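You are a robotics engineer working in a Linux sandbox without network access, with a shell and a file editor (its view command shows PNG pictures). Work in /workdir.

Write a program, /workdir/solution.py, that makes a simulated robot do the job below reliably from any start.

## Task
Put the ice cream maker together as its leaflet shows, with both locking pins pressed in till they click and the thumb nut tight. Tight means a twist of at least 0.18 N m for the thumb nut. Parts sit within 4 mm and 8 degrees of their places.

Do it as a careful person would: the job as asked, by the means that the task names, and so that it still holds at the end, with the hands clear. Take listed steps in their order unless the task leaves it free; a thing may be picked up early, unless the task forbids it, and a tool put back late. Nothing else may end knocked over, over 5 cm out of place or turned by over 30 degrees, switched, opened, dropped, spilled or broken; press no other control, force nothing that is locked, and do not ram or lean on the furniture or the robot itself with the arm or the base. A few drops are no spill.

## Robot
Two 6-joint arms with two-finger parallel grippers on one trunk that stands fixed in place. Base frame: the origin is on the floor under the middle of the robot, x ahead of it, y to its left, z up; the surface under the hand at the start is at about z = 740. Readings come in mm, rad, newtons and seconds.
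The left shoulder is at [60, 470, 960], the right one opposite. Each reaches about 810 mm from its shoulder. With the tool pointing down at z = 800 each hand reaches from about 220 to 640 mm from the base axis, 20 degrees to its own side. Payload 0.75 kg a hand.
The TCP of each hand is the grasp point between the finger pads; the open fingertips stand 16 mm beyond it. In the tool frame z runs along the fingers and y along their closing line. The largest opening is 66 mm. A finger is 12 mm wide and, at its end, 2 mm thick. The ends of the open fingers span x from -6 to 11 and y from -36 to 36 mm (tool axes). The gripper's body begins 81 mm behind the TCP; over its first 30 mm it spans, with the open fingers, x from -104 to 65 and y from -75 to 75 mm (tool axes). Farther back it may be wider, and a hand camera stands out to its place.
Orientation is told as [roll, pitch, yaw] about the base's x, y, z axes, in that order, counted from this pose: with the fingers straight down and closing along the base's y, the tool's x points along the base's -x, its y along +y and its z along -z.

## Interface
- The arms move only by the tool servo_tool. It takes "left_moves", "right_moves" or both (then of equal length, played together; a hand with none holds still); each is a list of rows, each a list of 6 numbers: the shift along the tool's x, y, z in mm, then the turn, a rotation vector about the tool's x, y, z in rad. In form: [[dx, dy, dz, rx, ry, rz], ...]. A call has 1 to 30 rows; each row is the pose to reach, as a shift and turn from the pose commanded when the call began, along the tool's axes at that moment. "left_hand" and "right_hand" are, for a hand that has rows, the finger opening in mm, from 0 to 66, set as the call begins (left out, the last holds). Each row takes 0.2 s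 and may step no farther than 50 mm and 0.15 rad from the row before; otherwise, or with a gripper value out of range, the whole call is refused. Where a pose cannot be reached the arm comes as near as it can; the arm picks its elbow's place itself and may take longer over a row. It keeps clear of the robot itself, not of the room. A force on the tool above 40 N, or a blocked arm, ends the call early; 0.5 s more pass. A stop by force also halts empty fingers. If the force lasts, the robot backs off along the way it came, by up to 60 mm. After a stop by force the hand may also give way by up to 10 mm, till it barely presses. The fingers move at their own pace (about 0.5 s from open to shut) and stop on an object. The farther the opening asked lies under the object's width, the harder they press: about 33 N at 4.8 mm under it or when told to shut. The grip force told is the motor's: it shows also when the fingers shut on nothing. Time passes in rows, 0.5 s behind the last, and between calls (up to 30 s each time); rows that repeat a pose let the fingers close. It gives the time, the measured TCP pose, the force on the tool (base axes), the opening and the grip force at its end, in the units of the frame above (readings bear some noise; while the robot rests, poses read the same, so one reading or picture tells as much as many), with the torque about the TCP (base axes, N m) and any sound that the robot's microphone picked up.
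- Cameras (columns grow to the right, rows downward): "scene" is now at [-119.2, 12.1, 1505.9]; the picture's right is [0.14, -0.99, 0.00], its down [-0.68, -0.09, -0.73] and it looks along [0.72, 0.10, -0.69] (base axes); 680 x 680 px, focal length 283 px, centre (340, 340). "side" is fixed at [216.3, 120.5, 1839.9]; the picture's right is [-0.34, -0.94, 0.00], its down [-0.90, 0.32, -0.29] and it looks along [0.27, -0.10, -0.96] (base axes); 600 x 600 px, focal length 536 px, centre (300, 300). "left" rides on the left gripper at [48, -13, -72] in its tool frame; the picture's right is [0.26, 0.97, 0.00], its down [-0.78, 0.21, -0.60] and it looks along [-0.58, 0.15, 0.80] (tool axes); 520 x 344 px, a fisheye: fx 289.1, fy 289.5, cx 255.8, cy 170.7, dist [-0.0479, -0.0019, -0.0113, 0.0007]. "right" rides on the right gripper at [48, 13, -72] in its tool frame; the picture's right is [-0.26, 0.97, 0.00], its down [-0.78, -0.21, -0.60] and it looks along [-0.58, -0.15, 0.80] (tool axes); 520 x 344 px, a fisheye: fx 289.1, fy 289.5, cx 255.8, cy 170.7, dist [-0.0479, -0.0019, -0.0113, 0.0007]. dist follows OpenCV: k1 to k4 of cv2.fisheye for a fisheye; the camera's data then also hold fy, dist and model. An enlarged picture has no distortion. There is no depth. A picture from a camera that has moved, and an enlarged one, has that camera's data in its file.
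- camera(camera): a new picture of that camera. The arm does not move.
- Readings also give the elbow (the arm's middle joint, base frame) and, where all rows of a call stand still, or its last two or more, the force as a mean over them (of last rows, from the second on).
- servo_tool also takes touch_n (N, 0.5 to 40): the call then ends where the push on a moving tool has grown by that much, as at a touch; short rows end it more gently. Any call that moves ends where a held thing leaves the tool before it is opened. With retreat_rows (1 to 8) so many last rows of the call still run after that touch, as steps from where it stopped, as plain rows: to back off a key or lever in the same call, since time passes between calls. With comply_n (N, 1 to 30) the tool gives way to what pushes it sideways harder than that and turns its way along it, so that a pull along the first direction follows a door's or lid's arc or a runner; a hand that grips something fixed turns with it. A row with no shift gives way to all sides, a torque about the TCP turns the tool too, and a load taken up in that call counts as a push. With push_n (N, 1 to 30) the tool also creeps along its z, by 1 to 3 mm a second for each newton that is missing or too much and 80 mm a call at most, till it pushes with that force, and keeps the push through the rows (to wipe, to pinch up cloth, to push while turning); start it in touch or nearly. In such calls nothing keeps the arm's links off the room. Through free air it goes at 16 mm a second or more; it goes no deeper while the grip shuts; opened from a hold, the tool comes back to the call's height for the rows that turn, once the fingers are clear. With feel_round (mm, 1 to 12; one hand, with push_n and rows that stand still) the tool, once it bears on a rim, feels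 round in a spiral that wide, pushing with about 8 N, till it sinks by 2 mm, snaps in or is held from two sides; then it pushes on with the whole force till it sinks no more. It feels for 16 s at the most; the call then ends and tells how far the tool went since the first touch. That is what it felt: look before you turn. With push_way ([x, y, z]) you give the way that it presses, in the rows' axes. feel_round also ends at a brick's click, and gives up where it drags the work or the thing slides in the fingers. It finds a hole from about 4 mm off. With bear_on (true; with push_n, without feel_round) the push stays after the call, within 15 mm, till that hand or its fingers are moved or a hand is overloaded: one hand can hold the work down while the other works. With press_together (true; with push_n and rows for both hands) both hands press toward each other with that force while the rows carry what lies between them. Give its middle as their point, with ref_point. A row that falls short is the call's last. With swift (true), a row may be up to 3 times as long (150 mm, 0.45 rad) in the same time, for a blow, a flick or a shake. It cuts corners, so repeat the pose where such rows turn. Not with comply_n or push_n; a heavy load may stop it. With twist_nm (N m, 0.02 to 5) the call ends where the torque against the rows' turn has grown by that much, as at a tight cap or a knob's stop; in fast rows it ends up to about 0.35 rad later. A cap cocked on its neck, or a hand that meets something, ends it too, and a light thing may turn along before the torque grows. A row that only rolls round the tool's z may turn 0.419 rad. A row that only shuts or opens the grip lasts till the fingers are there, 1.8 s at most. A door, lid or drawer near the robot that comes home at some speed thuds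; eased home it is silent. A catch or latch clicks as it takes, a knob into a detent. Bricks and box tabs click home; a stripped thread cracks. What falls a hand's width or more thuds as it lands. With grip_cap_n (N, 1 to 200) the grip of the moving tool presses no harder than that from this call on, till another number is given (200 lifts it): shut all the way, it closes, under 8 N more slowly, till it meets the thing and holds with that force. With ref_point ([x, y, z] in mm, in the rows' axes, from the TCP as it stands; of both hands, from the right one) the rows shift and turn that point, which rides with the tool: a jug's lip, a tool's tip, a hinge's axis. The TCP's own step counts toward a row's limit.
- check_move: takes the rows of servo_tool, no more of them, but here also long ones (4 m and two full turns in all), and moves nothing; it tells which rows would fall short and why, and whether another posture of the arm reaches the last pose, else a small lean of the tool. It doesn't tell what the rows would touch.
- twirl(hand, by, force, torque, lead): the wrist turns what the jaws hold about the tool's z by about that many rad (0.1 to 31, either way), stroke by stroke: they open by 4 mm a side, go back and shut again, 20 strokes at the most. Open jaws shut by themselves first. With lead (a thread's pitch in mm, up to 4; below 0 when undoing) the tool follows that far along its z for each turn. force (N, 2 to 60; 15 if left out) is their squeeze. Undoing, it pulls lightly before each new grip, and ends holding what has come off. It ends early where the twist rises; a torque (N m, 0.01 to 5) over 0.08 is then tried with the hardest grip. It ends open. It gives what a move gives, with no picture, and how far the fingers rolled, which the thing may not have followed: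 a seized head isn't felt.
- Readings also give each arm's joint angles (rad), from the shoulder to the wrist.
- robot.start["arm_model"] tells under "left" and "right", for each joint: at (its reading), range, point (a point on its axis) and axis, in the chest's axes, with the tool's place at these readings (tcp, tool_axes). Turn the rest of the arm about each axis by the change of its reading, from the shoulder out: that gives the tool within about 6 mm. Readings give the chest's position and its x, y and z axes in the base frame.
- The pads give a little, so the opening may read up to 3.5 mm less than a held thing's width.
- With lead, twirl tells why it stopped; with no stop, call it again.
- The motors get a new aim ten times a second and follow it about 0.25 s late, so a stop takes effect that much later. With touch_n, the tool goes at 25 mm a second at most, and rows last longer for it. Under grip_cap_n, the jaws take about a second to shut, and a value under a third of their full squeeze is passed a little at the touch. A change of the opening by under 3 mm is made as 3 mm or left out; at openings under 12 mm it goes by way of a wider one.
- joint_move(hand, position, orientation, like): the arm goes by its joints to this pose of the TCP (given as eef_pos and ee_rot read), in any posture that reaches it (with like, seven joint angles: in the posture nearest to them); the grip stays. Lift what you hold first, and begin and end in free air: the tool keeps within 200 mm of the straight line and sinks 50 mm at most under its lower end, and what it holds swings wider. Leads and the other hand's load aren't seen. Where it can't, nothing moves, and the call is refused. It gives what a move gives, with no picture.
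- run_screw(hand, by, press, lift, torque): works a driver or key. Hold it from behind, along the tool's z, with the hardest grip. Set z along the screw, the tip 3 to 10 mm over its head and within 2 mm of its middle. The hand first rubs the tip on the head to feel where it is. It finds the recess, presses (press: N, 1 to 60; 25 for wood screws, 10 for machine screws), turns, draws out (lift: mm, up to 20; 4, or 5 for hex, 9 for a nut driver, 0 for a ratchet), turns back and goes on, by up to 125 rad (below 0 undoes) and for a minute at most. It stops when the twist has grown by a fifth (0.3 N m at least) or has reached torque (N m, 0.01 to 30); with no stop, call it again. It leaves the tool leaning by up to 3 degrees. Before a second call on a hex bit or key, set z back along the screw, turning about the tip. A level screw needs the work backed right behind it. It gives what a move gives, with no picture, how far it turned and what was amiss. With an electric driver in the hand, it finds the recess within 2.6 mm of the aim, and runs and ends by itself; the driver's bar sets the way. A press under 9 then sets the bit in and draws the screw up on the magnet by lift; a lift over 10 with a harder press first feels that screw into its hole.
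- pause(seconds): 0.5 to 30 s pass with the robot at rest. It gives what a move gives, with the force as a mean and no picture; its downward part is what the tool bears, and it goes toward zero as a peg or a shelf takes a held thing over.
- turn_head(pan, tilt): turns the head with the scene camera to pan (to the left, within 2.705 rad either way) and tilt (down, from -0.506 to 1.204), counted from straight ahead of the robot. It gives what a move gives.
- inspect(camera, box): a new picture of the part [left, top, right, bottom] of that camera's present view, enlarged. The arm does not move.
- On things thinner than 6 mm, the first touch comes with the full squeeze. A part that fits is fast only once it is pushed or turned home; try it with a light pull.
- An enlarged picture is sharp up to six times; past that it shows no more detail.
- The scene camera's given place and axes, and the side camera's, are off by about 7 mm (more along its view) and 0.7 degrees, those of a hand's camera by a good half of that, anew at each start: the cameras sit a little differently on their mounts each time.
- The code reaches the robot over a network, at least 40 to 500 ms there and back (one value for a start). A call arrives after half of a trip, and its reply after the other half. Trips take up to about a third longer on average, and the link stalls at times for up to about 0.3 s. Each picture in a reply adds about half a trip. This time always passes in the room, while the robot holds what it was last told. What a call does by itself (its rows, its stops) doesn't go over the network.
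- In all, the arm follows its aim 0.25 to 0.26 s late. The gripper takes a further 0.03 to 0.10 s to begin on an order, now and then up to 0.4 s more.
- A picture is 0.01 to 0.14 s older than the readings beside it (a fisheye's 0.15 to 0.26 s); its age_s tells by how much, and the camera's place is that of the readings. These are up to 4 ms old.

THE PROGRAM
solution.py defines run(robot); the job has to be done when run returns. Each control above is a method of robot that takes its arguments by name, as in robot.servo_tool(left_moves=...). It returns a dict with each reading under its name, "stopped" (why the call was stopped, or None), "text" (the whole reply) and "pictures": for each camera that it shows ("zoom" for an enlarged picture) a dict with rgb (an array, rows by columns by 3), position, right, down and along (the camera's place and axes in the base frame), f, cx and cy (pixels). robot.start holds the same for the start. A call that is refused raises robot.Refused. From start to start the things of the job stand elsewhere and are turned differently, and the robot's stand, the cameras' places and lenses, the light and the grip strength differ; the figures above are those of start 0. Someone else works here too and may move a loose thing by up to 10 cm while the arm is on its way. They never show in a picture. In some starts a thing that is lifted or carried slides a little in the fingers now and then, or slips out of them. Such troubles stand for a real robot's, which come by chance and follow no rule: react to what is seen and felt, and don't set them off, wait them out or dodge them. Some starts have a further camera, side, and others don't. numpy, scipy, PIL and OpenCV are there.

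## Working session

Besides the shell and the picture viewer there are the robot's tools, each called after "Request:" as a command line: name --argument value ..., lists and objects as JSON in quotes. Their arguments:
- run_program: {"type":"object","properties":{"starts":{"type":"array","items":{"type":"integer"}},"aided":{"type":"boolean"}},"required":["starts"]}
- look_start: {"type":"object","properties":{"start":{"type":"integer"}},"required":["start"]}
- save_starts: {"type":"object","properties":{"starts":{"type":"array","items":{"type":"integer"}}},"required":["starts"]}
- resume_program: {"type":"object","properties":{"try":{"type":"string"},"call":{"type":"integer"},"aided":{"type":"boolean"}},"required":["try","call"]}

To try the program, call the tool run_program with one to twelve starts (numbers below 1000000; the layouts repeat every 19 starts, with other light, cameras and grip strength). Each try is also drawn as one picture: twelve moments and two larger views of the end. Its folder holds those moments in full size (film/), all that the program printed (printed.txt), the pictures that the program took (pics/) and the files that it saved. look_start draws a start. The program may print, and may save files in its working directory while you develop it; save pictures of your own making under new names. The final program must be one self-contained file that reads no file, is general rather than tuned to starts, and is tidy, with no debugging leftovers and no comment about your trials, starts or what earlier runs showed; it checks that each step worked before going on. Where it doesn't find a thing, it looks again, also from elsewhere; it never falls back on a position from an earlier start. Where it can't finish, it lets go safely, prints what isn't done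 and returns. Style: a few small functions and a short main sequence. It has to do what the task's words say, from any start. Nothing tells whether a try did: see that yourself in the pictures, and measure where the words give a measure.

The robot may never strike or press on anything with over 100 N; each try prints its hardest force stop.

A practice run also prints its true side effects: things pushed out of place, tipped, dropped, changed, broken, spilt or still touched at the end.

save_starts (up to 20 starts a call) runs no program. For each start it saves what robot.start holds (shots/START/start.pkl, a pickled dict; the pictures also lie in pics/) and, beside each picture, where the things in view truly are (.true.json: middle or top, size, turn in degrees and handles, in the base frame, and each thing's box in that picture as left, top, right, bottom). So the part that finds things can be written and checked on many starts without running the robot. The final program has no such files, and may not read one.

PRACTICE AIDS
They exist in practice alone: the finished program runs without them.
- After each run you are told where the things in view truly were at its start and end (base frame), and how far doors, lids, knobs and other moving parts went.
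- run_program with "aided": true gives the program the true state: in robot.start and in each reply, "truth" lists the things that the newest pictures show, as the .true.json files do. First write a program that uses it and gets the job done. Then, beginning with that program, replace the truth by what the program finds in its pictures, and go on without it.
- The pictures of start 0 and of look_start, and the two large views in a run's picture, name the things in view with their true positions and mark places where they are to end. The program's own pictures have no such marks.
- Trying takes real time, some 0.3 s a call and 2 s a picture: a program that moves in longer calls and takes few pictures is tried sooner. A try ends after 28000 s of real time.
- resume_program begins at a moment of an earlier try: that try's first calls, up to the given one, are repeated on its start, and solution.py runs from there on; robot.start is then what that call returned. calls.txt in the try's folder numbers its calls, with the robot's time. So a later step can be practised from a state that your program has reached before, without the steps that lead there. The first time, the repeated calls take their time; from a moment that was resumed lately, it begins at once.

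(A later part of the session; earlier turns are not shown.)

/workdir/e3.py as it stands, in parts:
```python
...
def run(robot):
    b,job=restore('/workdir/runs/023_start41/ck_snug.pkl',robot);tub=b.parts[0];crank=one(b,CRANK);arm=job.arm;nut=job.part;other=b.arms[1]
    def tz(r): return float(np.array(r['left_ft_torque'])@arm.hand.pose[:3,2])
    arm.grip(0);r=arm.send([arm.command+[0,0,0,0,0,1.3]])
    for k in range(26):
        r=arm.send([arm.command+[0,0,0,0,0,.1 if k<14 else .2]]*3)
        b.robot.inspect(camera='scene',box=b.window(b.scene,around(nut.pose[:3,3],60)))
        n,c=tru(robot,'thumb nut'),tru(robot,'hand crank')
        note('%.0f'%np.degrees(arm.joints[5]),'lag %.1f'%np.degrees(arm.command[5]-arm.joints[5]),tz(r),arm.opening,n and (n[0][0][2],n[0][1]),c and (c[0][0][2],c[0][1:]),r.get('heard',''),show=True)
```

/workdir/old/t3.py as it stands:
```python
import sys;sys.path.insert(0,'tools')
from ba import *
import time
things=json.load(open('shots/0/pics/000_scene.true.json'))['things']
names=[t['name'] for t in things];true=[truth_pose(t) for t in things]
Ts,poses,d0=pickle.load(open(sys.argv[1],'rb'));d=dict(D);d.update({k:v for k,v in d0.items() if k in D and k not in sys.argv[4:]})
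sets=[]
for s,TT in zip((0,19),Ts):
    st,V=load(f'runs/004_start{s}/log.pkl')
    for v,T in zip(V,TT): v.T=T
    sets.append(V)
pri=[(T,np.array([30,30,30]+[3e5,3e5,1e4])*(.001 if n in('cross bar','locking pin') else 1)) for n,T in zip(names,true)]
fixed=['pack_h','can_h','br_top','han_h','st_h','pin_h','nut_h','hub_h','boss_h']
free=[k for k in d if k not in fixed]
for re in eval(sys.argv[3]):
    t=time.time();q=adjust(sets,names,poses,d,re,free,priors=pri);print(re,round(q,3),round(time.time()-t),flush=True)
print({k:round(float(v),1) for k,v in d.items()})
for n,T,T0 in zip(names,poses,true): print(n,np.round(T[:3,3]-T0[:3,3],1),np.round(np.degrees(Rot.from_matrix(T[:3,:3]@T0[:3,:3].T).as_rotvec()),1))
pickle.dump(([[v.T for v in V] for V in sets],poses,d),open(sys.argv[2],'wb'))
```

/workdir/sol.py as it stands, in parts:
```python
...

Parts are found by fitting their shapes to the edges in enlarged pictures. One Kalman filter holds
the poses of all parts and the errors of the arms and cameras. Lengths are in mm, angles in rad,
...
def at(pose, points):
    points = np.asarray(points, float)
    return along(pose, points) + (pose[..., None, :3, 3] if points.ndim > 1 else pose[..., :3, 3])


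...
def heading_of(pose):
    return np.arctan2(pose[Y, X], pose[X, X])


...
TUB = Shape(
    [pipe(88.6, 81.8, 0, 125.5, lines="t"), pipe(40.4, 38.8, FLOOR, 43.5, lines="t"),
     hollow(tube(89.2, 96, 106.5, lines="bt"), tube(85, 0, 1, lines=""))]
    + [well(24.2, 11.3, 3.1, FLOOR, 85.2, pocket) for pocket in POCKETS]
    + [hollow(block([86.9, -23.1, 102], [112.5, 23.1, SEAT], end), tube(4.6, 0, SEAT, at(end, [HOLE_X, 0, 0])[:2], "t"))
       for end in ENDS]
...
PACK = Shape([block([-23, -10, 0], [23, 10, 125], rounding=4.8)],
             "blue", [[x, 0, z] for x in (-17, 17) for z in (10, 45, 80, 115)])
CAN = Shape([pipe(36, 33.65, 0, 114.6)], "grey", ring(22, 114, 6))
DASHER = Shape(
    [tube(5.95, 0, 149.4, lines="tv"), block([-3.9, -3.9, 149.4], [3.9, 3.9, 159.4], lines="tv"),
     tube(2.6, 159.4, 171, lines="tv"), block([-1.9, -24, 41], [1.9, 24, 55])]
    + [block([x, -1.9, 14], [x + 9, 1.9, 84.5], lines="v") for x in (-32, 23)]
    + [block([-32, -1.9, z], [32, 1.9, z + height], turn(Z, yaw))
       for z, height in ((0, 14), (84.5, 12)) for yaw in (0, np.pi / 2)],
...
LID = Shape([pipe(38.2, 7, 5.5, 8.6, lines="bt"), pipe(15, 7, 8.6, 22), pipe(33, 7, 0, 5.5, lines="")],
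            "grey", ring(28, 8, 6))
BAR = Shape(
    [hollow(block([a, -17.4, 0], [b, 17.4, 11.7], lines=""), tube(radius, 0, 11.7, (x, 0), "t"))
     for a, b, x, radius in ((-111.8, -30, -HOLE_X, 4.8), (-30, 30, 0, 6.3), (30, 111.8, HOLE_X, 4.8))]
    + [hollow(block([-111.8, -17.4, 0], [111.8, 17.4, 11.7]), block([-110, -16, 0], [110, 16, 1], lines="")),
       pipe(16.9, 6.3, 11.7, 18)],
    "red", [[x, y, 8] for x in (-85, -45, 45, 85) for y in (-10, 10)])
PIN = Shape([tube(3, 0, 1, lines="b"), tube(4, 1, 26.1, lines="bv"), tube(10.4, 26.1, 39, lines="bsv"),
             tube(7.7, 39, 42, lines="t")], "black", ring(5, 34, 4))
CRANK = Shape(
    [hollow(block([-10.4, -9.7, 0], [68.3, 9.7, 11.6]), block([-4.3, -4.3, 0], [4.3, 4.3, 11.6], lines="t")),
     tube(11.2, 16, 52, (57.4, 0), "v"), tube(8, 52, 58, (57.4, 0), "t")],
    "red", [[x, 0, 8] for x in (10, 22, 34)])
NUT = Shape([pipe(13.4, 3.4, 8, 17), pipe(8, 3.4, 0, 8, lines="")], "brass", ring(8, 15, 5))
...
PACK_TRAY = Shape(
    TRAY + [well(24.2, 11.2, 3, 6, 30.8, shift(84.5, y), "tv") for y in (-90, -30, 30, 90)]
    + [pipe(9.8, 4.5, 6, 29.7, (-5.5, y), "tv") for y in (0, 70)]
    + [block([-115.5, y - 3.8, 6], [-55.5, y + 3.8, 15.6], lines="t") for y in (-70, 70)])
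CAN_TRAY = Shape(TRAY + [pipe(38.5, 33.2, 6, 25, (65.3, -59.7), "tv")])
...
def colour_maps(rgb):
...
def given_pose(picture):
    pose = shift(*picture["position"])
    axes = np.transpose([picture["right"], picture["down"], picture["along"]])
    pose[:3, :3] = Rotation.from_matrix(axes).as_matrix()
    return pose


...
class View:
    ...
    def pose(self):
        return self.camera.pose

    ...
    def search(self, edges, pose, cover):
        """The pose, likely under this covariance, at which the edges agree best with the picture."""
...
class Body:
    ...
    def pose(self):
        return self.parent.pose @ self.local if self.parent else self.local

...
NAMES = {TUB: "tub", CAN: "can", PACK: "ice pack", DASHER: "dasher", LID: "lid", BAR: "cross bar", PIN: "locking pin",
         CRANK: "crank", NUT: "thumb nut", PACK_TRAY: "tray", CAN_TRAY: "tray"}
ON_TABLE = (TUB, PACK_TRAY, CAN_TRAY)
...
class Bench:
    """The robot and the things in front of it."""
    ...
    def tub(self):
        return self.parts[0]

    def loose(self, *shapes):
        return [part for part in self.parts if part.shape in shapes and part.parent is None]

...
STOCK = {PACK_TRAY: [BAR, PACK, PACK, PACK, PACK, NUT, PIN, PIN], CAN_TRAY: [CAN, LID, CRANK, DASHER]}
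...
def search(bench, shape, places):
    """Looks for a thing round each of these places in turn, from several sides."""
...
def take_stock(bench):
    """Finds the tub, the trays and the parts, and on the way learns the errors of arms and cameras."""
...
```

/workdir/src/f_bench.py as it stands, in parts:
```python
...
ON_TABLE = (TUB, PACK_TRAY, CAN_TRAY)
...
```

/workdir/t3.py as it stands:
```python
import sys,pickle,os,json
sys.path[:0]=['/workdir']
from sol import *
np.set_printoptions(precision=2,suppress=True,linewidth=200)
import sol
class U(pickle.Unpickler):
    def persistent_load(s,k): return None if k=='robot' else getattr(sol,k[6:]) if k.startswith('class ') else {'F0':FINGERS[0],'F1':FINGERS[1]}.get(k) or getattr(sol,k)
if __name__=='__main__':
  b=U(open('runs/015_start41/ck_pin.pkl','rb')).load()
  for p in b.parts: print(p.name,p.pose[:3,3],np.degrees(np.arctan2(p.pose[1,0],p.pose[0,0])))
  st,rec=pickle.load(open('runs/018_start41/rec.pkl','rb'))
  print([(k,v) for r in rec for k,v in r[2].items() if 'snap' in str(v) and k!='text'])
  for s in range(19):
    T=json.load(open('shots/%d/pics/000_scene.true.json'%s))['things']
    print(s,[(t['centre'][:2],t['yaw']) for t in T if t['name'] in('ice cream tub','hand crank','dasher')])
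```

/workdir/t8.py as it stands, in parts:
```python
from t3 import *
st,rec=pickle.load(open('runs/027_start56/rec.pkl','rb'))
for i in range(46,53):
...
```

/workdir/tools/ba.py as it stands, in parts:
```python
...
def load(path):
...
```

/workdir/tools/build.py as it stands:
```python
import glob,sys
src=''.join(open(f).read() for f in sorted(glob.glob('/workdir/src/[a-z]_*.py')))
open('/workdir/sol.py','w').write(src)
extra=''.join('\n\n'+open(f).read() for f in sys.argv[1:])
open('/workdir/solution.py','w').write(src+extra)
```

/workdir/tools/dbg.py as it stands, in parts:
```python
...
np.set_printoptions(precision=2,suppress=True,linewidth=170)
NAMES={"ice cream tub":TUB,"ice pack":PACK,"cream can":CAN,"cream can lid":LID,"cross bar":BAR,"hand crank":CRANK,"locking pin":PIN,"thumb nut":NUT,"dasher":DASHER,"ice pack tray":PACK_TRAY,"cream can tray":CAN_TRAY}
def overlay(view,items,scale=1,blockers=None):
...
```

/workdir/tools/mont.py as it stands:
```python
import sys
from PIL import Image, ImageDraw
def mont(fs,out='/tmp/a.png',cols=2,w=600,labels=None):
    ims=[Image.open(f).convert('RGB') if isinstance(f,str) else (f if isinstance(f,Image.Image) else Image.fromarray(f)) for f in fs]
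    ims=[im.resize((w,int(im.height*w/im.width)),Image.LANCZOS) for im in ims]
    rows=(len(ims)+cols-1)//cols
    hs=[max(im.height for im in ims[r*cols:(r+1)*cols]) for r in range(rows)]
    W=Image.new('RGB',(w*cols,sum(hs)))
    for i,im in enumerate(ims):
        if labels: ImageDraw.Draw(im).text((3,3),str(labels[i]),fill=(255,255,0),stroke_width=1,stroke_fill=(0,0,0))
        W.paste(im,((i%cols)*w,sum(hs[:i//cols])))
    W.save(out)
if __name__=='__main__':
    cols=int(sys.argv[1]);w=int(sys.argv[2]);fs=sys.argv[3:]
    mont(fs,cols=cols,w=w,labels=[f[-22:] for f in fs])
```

```bash
cd /workdir && for s in 53 54 61; do echo == $s; grep -E "LOOK.*hand \[" runs/027_start$s/log.txt | awk '{$1="";$2="";$3="";print}' | sed 's/\[[^]]*\] base \[[^]]*\]//' | cut -c1-100 | tr -s ' ' ; done
```

```text
== 53
 LOOK can hand [ -16.3 -35.2 -107.9 6.4 6.1 104.5]
 LOOK can hand [ -16. -35.3 -107.9 6.3 6. 104.5]
 LOOK can hand [ -16. -35.2 -108.1 6.3 5.9 104.5]
 LOOK ice pack hand [ -47.6 2. -111.3 19.6 18.1 88.7]
 LOOK ice pack hand [ -47.5 2. -111.5 19.6 18.1 88.7]
 LOOK ice pack hand [ -5.9 -1.2 -120.7 -0.7 -0.6 -90.1]
 LOOK ice pack hand [ -5.9 -1.3 -120.8 -0.8 -0.6 -90.1]
 LOOK ice pack hand [ -48.3 2.9 -113.5 19.6 17.9 88.2]
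 LOOK ice pack hand [ -48.7 2.5 -113.2 19.6 18.1 88.1]
 LOOK ice pack hand [ -20.1 0.5 -120.9 -11.4 0.2 -179.5]
 LOOK ice pack hand [ -20. 0.5 -120.8 -11.2 0.2 -179.6]
 LOOK dasher hand [ -37.4 -0.1 -135.4 4.9 15.1 37. ]
 LOOK dasher hand [ -37.1 -0.3 -135.5 4.8 15. 37. ]
 LOOK dasher hand [ -37.1 -0. -135.7 4.9 15. 36.9]
 LOOK lid hand [ -5. 0.1 -27.8 -8.3 5.2 -119.5]
 LOOK lid hand [ -5. 0.1 -28. -8.4 5.2 -119.5]
 LOOK lid hand [ -5. 0.1 -27.7 -8.4 5.1 -119.5]
 LOOK cross bar hand [ -0.7 -0.1 -19. -25.2 1.9 177.7]
 LOOK cross bar hand [ -0.8 -0.1 -18.8 -25.3 2.3 177.7]
== 54
 LOOK can hand [ -4.3 34.9 -109.5 0.2 0.7 -148.9]
 LOOK can hand [ -4.4 35.1 -109.5 0.2 0.7 -148.9]
 LOOK can hand [ -4.6 34.9 -109.5 -0. 0.7 -148.9]
 LOOK ice pack hand [ -5.1 1. -121.1 0.5 -0.1 90.1]
 LOOK ice pack hand [ -5.1 0.9 -121.1 0.5 -0. 90.1]
 LOOK ice pack hand [ -35.5 1.4 -117.6 13.2 12.2 89.3]
 LOOK ice pack hand [ -35.4 1.3 -117.7 13.1 12.2 89.5]
 LOOK ice pack hand [ -34.9 -1.3 -117.7 11.8 13.3 89.1]
 LOOK ice pack hand [ -35.6 -1.4 -117.4 12. 13.6 89.1]
 LOOK ice pack hand [ -33.1 1.1 -117.3 -12.1 13. -89.2]
 LOOK ice pack hand [ -33.1 1.2 -117.4 -12.1 13. -89.2]
 LOOK dasher hand [ -40.3 -1.1 -135.9 -12.9 12.3 -89.9]
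 LOOK dasher hand [ -40.2 -1.1 -135.8 -12.9 12.2 -89.9]
 LOOK dasher hand [ -39.5 -1.3 -135.9 -12.6 11.9 -89.8]
 LOOK lid hand [ -4.8 -0.2 -27. -0.2 0.4 15.1]
 LOOK lid hand [ -4.9 -0.3 -26.9 -0.1 0.4 15.1]
 LOOK lid hand [ -4.8 -0.3 -27. -0.2 0.4 15. ]
 LOOK cross bar hand [ -6.8 0.1 -16.2 -0.4 16.2 0.1]
 LOOK cross bar hand [ -7. 0.1 -15.8 -0.4 16.3 0.1]
 LOOK locking pin hand [ 28.6 0.1 -22. 92.4 -18.7 -131.6]
 LOOK locking pin hand [ 28.6 0.1 -22.2 92.3 -18.8 -131.7]
== 61
 LOOK can hand [ -17. 35. -109.1 -3.6 7.6 -59.8]
 LOOK can hand [ -17. 35. -109.1 -3.6 7.6 -59.8]
 LOOK can hand [ -17.2 35.2 -109.1 -3.6 7.6 -59.8]
 LOOK ice pack hand [ -2.9 -0.7 -122. -0.4 0.1 -90.1]
 LOOK ice pack hand [ -3. -0.7 -122. -0.4 0.1 -90.1]
 LOOK ice pack hand [ -3.8 -0.6 -122.1 -0.2 0. 90.6]
 LOOK ice pack hand [ -3.8 -0.8 -122.2 -0.2 0.1 90.4]
 LOOK ice pack hand [ -34.6 -2.8 -117. 11.7 13.7 89.3]
 LOOK ice pack hand [ -34.8 -2.8 -117. 11.7 13.8 89.3]
 LOOK ice pack hand [ -46.8 -2.7 -111.5 -19.5 17.6 -88.4]
 LOOK ice pack hand [ -46.8 -2.8 -111.5 -19.5 17.6 -88.1]
 LOOK dasher hand [ -57.4 -0.3 -130.8 19. 19.1 88.5]
 LOOK dasher hand [ -57.5 -0.3 -130.6 19. 19.2 88.4]
 LOOK dasher hand [ -59.4 -3.9 -130.6 18.1 20.8 88.2]
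 LOOK lid hand [ -4.1 -0.3 -27.2 -0.3 0.4 119.9]
 LOOK lid hand [ -4.2 -0.3 -27.1 -0.3 0.4 119.9]
 LOOK lid hand [ -4.8 -0.2 -26.8 4.2 3.8 119.8]
 LOOK cross bar hand [ -4.5 -0.3 -17.4 -0.2 9. 0.2]
 LOOK cross bar hand [ -4.4 -0.4 -17.4 -0.1 8.9 0.2]
 LOOK locking pin hand [ 26.9 -1. -26.2 -49.3 -47.8 79.6]
 LOOK locking pin hand [ 26.1 -1.1 -27.2 -48.3 -46.6 80. ]
```

```bash
cd /workdir && r=runs/027_start56; python3 tools/mont.py 4 400 $r/v020.jpg $r/v021.jpg $r/v022.jpg $r/v023.jpg $r/v024.jpg $r/v027.jpg $r/v028.jpg $r/v030.jpg $r/v031.jpg $r/v034.jpg $r/v035.jpg $r/v037.jpg
```

```text
(no output)
```

View /tmp/a.png

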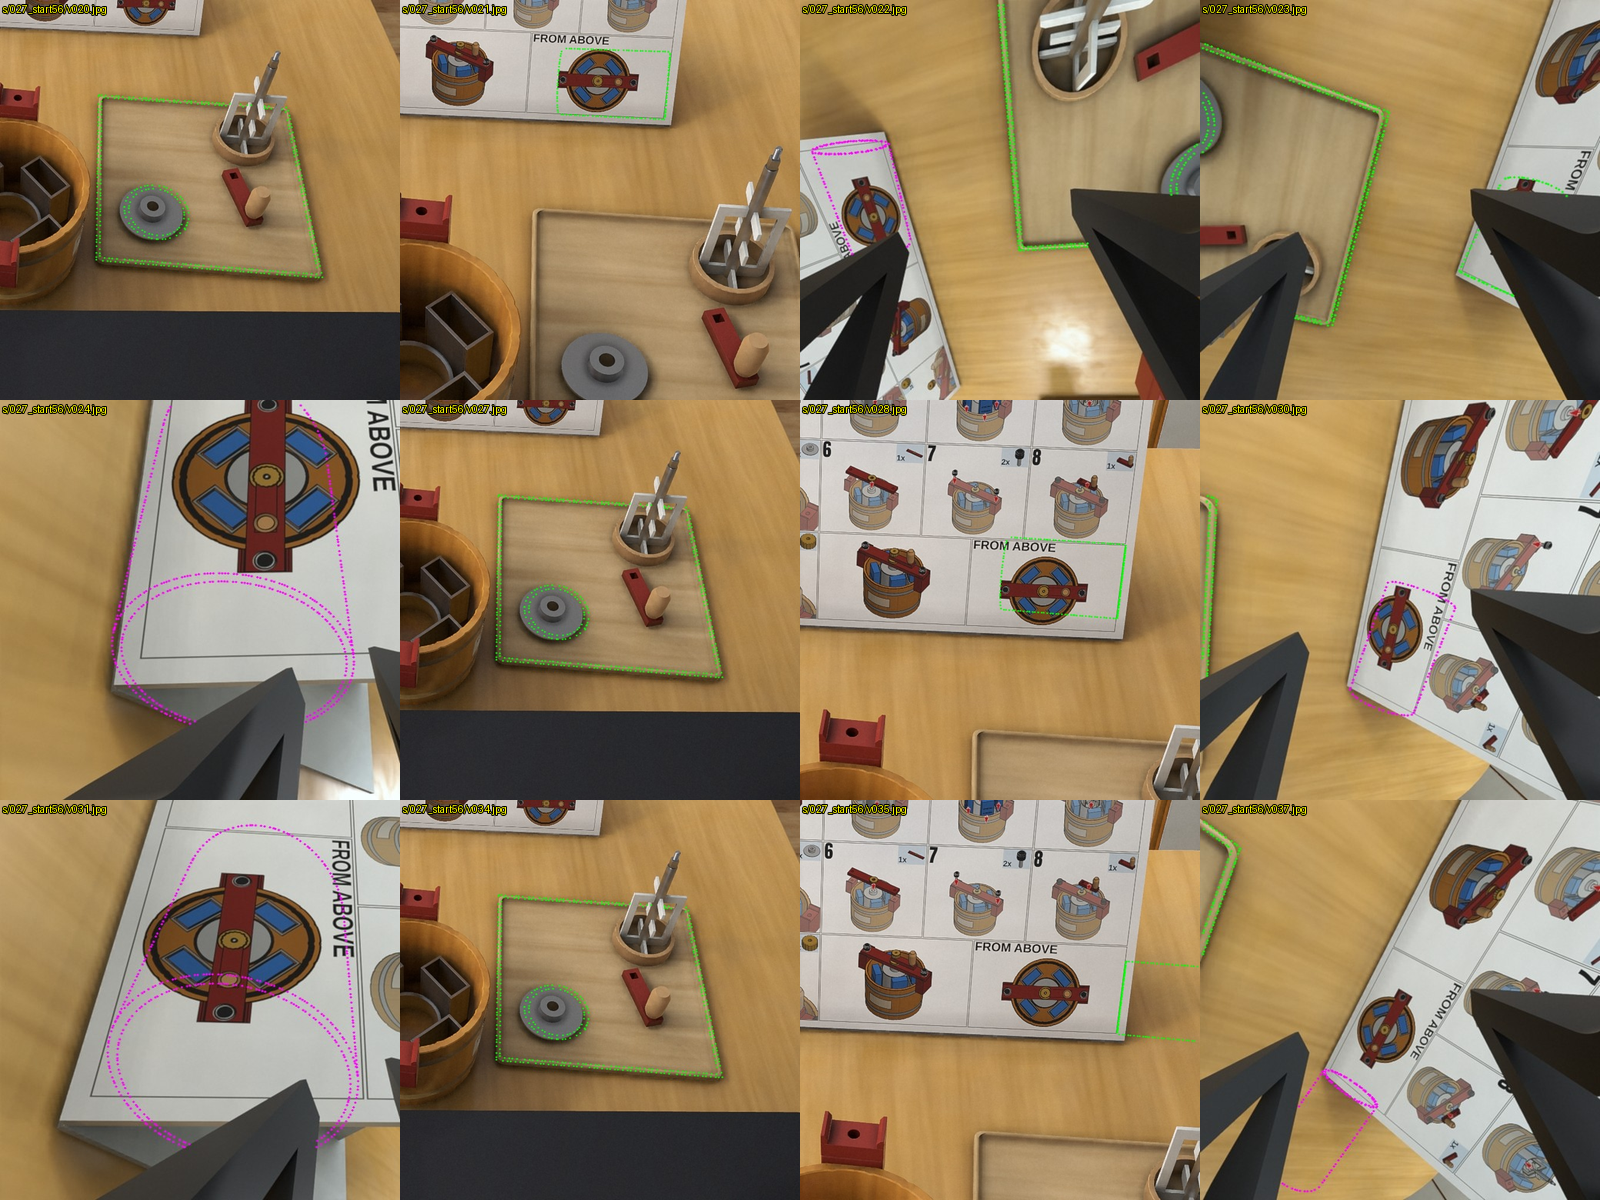

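```bash
cd /workdir && cat > tools/stock.py <<'E'
import sys,os,pickle,json,time,re
sys.path[:0]=['/workdir']
import sol
from sol import *
np.set_printoptions(precision=1,suppress=True,linewidth=200)
TN={TUB:'ice cream tub',CAN:'cream can',PACK:'ice pack',DASHER:'dasher',LID:'cream can lid',BAR:'cross bar',PIN:'locking pin',CRANK:'hand crank',NUT:'thumb nut',PACK_TRAY:'ice pack tray',CAN_TRAY:'cream can tray'}
def robot_of(run):
    st,rec=pickle.load(open(run+'/rec.pkl','rb'))
    class R:
        start=st;i=0
        class Refused(Exception):pass
        def __getattr__(s,k):
            def f(**kw):
                if k=='inspect':
                    while rec[s.i][0]!=k: s.i+=1
                    r=dict(rec[s.i][2]);s.i+=1
                else:
                    while rec[s.i][0]!='inspect': s.i+=1
                    j=s.i-1
                    while j>=0 and rec[j][0]=='inspect': j-=1
                    r=dict(rec[j][2]) if j>=0 else dict(st,stopped=None)
                    r['pictures']={}
                r['pictures']={n:{**p,'rgb':cv2.imdecode(p['rgb'],1)} for n,p in r['pictures'].items()};return r
            return f
    return R()
def truth(run):
    n=int(re.search(r'start(\d+)',run).group(1))%19;T={}
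    for f in sorted(os.listdir('/workdir/shots/%d/pics'%n)):
        if f.endswith('true.json'):
            for t in json.load(open('/workdir/shots/%d/pics/%s'%(n,f)))['things']: T[t['name'],tuple(t['centre'])]=t
    return n,list(T.values())
if __name__=='__main__':
  D=sol.detect;LOG=[]
  def d(views,shape,*a):
    p,s=D(views,shape,*a);LOG.append((shape,s/len(views)));return p,s
  sol.detect=d
  for run in sys.argv[1:]:
    n,T=truth(run);b=Bench(robot_of(run));t=time.time();LOG.clear()
    try: take_stock(b)
    except Exception as e: print(run,'ERR',repr(e));continue
    off=at(b.tub.pose,TUB.middle)-[x['centre'] for x in T if x['name']==TN[TUB]][0];out=[]
    for p in b.parts:
        c=[x for x in T if x['name']==TN[p.shape]];m=at(p.pose,p.shape.middle)-off
        if not c: continue
        x=min(c,key=lambda x:norm(m-x['centre']));e=norm(m-x['centre']);tilt=np.degrees(np.arccos(min(1,p.pose[2,2])))
        if p.shape in STOCK: out.append('%s dyaw %.0f'%(TN[p.shape][:5],(np.degrees(heading_of(p.pose))-x['yaw'])%360))
        if e>12 or abs(tilt-x['tilt'])>15: out.append('BAD %s e%.0f tilt %.0f/%d'%(p.name,e,tilt,x['tilt']))
    for s in TN:
        k=sum(v.count(s) for v in STOCK.values()) or 1
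        if len(b.loose(s))<k: out.append('MISSING '+NAMES[s])
    print(run[5:],'L%d'%n,'%.0fs'%(time.time()-t),out,'weak',[(NAMES[s],round(v,2)) for s,v in LOG if v<0.4],flush=True)
E
python3 tools/build.py; (python3 tools/stock.py runs/027_* runs/014_* runs/006_start2[02] > /tmp/s1.txt 2>&1 &  python3 tools/stock.py runs/006_start2[3-9] runs/006_start3* > /tmp/s2.txt 2>&1; wait); cat /tmp/s1.txt /tmp/s2.txt
```

```text
027_start53 L15 41s ['BAD locking pin e21 tilt 118/90', 'cream dyaw 90', 'MISSING thumb nut'] weak [('thumb nut', np.float64(0.05)), ('locking pin', np.float64(0.24))]
027_start54 L16 42s ['ice p dyaw 90', 'cream dyaw 90'] weak [('tray', np.float64(0.39)), ('locking pin', np.float64(0.38))]
027_start56 L18 37s ['ice p dyaw 91', 'cream dyaw 91', 'MISSING locking pin'] weak [('tray', np.float64(0.32)), ('locking pin', np.float64(0.11))]
027_start61 L4 38s ['ice p dyaw 91', 'cream dyaw 91', 'MISSING thumb nut'] weak [('thumb nut', np.float64(0.09)), ('locking pin', np.float64(0.27))]
runs/014_start38 ERR IndexError('list index out of range')
014_start41 L3 33s ['ice p dyaw 89', 'cream dyaw 89'] weak [('tray', np.float64(0.26)), ('dasher', np.float64(0.35))]
014_start42 L4 44s ['ice p dyaw 91', 'BAD thumb nut e233 tilt 9/40', 'cream dyaw 91'] weak [('thumb nut', np.float64(0.21)), ('locking pin', np.float64(0.36)), ('dasher', np.float64(0.39))]
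014_start46 L8 33s ['ice p dyaw 90', 'cream dyaw 90', 'MISSING thumb nut'] weak [('thumb nut', np.float64(0.06))]
Traceback (most recent call last):
  File "/workdir/tools/stock.py", line 38, in <module>
    n,T=truth(run);b=Bench(robot_of(run));t=time.time();LOG.clear()
                           ~~~~~~~~^^^^^
  File "/workdir/tools/stock.py", line 8, in robot_of
    st,rec=pickle.load(open(run+'/rec.pkl','rb'))
                       ~~~~^^^^^^^^^^^^^^^^^^^^^
FileNotFoundError: [Errno 2] No such file or directory: 'runs/006_start20/rec.pkl'
Traceback (most recent call last):
  File "/workdir/tools/stock.py", line 38, in <module>
    n,T=truth(run);b=Bench(robot_of(run));t=time.time();LOG.clear()
                           ~~~~~~~~^^^^^
  File "/workdir/tools/stock.py", line 8, in robot_of
    st,rec=pickle.load(open(run+'/rec.pkl','rb'))
                       ~~~~^^^^^^^^^^^^^^^^^^^^^
FileNotFoundError: [Errno 2] No such file or directory: 'runs/006_start23/rec.pkl'
```

```bash
cd /workdir && cat > t9.py <<'E'
import sys;sys.path[:0]=['/workdir/tools']
from stock import *
from t3 import U
b=U(open('runs/027_start56/ck_0_25.pkl','rb')).load();print([(p.name,np.degrees(heading_of(p.pose)).round()) for p in b.loose(*ON_TABLE)])
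rows=[]
name=sys.argv[1];shape={'nut':NUT,'pin':PIN}[name]
for run in sys.argv[2:]:
    st,rec=pickle.load(open(run+'/rec.pkl','rb'));n,T=truth(run)
    pics=[r[2]['pictures']['zoom'] for r in rec if r[0]=='inspect']
    for t in [t for t in T if t['name']==TN[shape]]:
      P=np.array(t['centre'],float);row=[]
      for p in [pics[i] for i in(1,3,4,5)]:
        q=at(inv(given_pose(p)),P);u=q[:2]/q[2]*p['f']+[p['cx'],p['cy']];im=cv2.imdecode(p['rgb'],1);h=int(55*p['f']/q[2])
        m=(255*colour_maps(im)[shape.colour]).astype(np.uint8)
        for x in(im,np.dstack([m]*3)):
            row.append(cv2.resize(cv2.getRectSubPix(x,(2*h,2*h),tuple(map(float,u))),(190,190),interpolation=cv2.INTER_CUBIC)[...,::-1])
      rows.append(np.hstack(row));print(run,t['centre'],t['tilt'],im.shape,p['f'],h)
cv2.imwrite('/tmp/a.png',np.vstack(rows))
E
python3 t9.py nut runs/027_* runs/014_start4[126]
```

```text
[('tub', np.float64(170.0)), ('tray', np.float64(1.0)), ('tray', np.float64(176.0))]
runs/027_start53 [341.0, 164.0, 751.0] 25 (520, 520, 3) 339.4 83
runs/027_start54 [430.0, 265.0, 754.0] 0 (520, 520, 3) 339.4 61
runs/027_start56 [442.0, 244.0, 754.0] 0 (520, 520, 3) 339.4 60
runs/027_start61 [553.0, 211.0, 751.0] 40 (520, 520, 3) 339.4 56
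runs/014_start41 [438.0, 262.0, 754.0] 0 (520, 520, 3) 339.4 65
runs/014_start42 [553.0, 211.0, 751.0] 40 (520, 520, 3) 339.4 53
runs/014_start46 [503.0, 346.0, 751.0] 27 (520, 520, 3) 339.4 54
```

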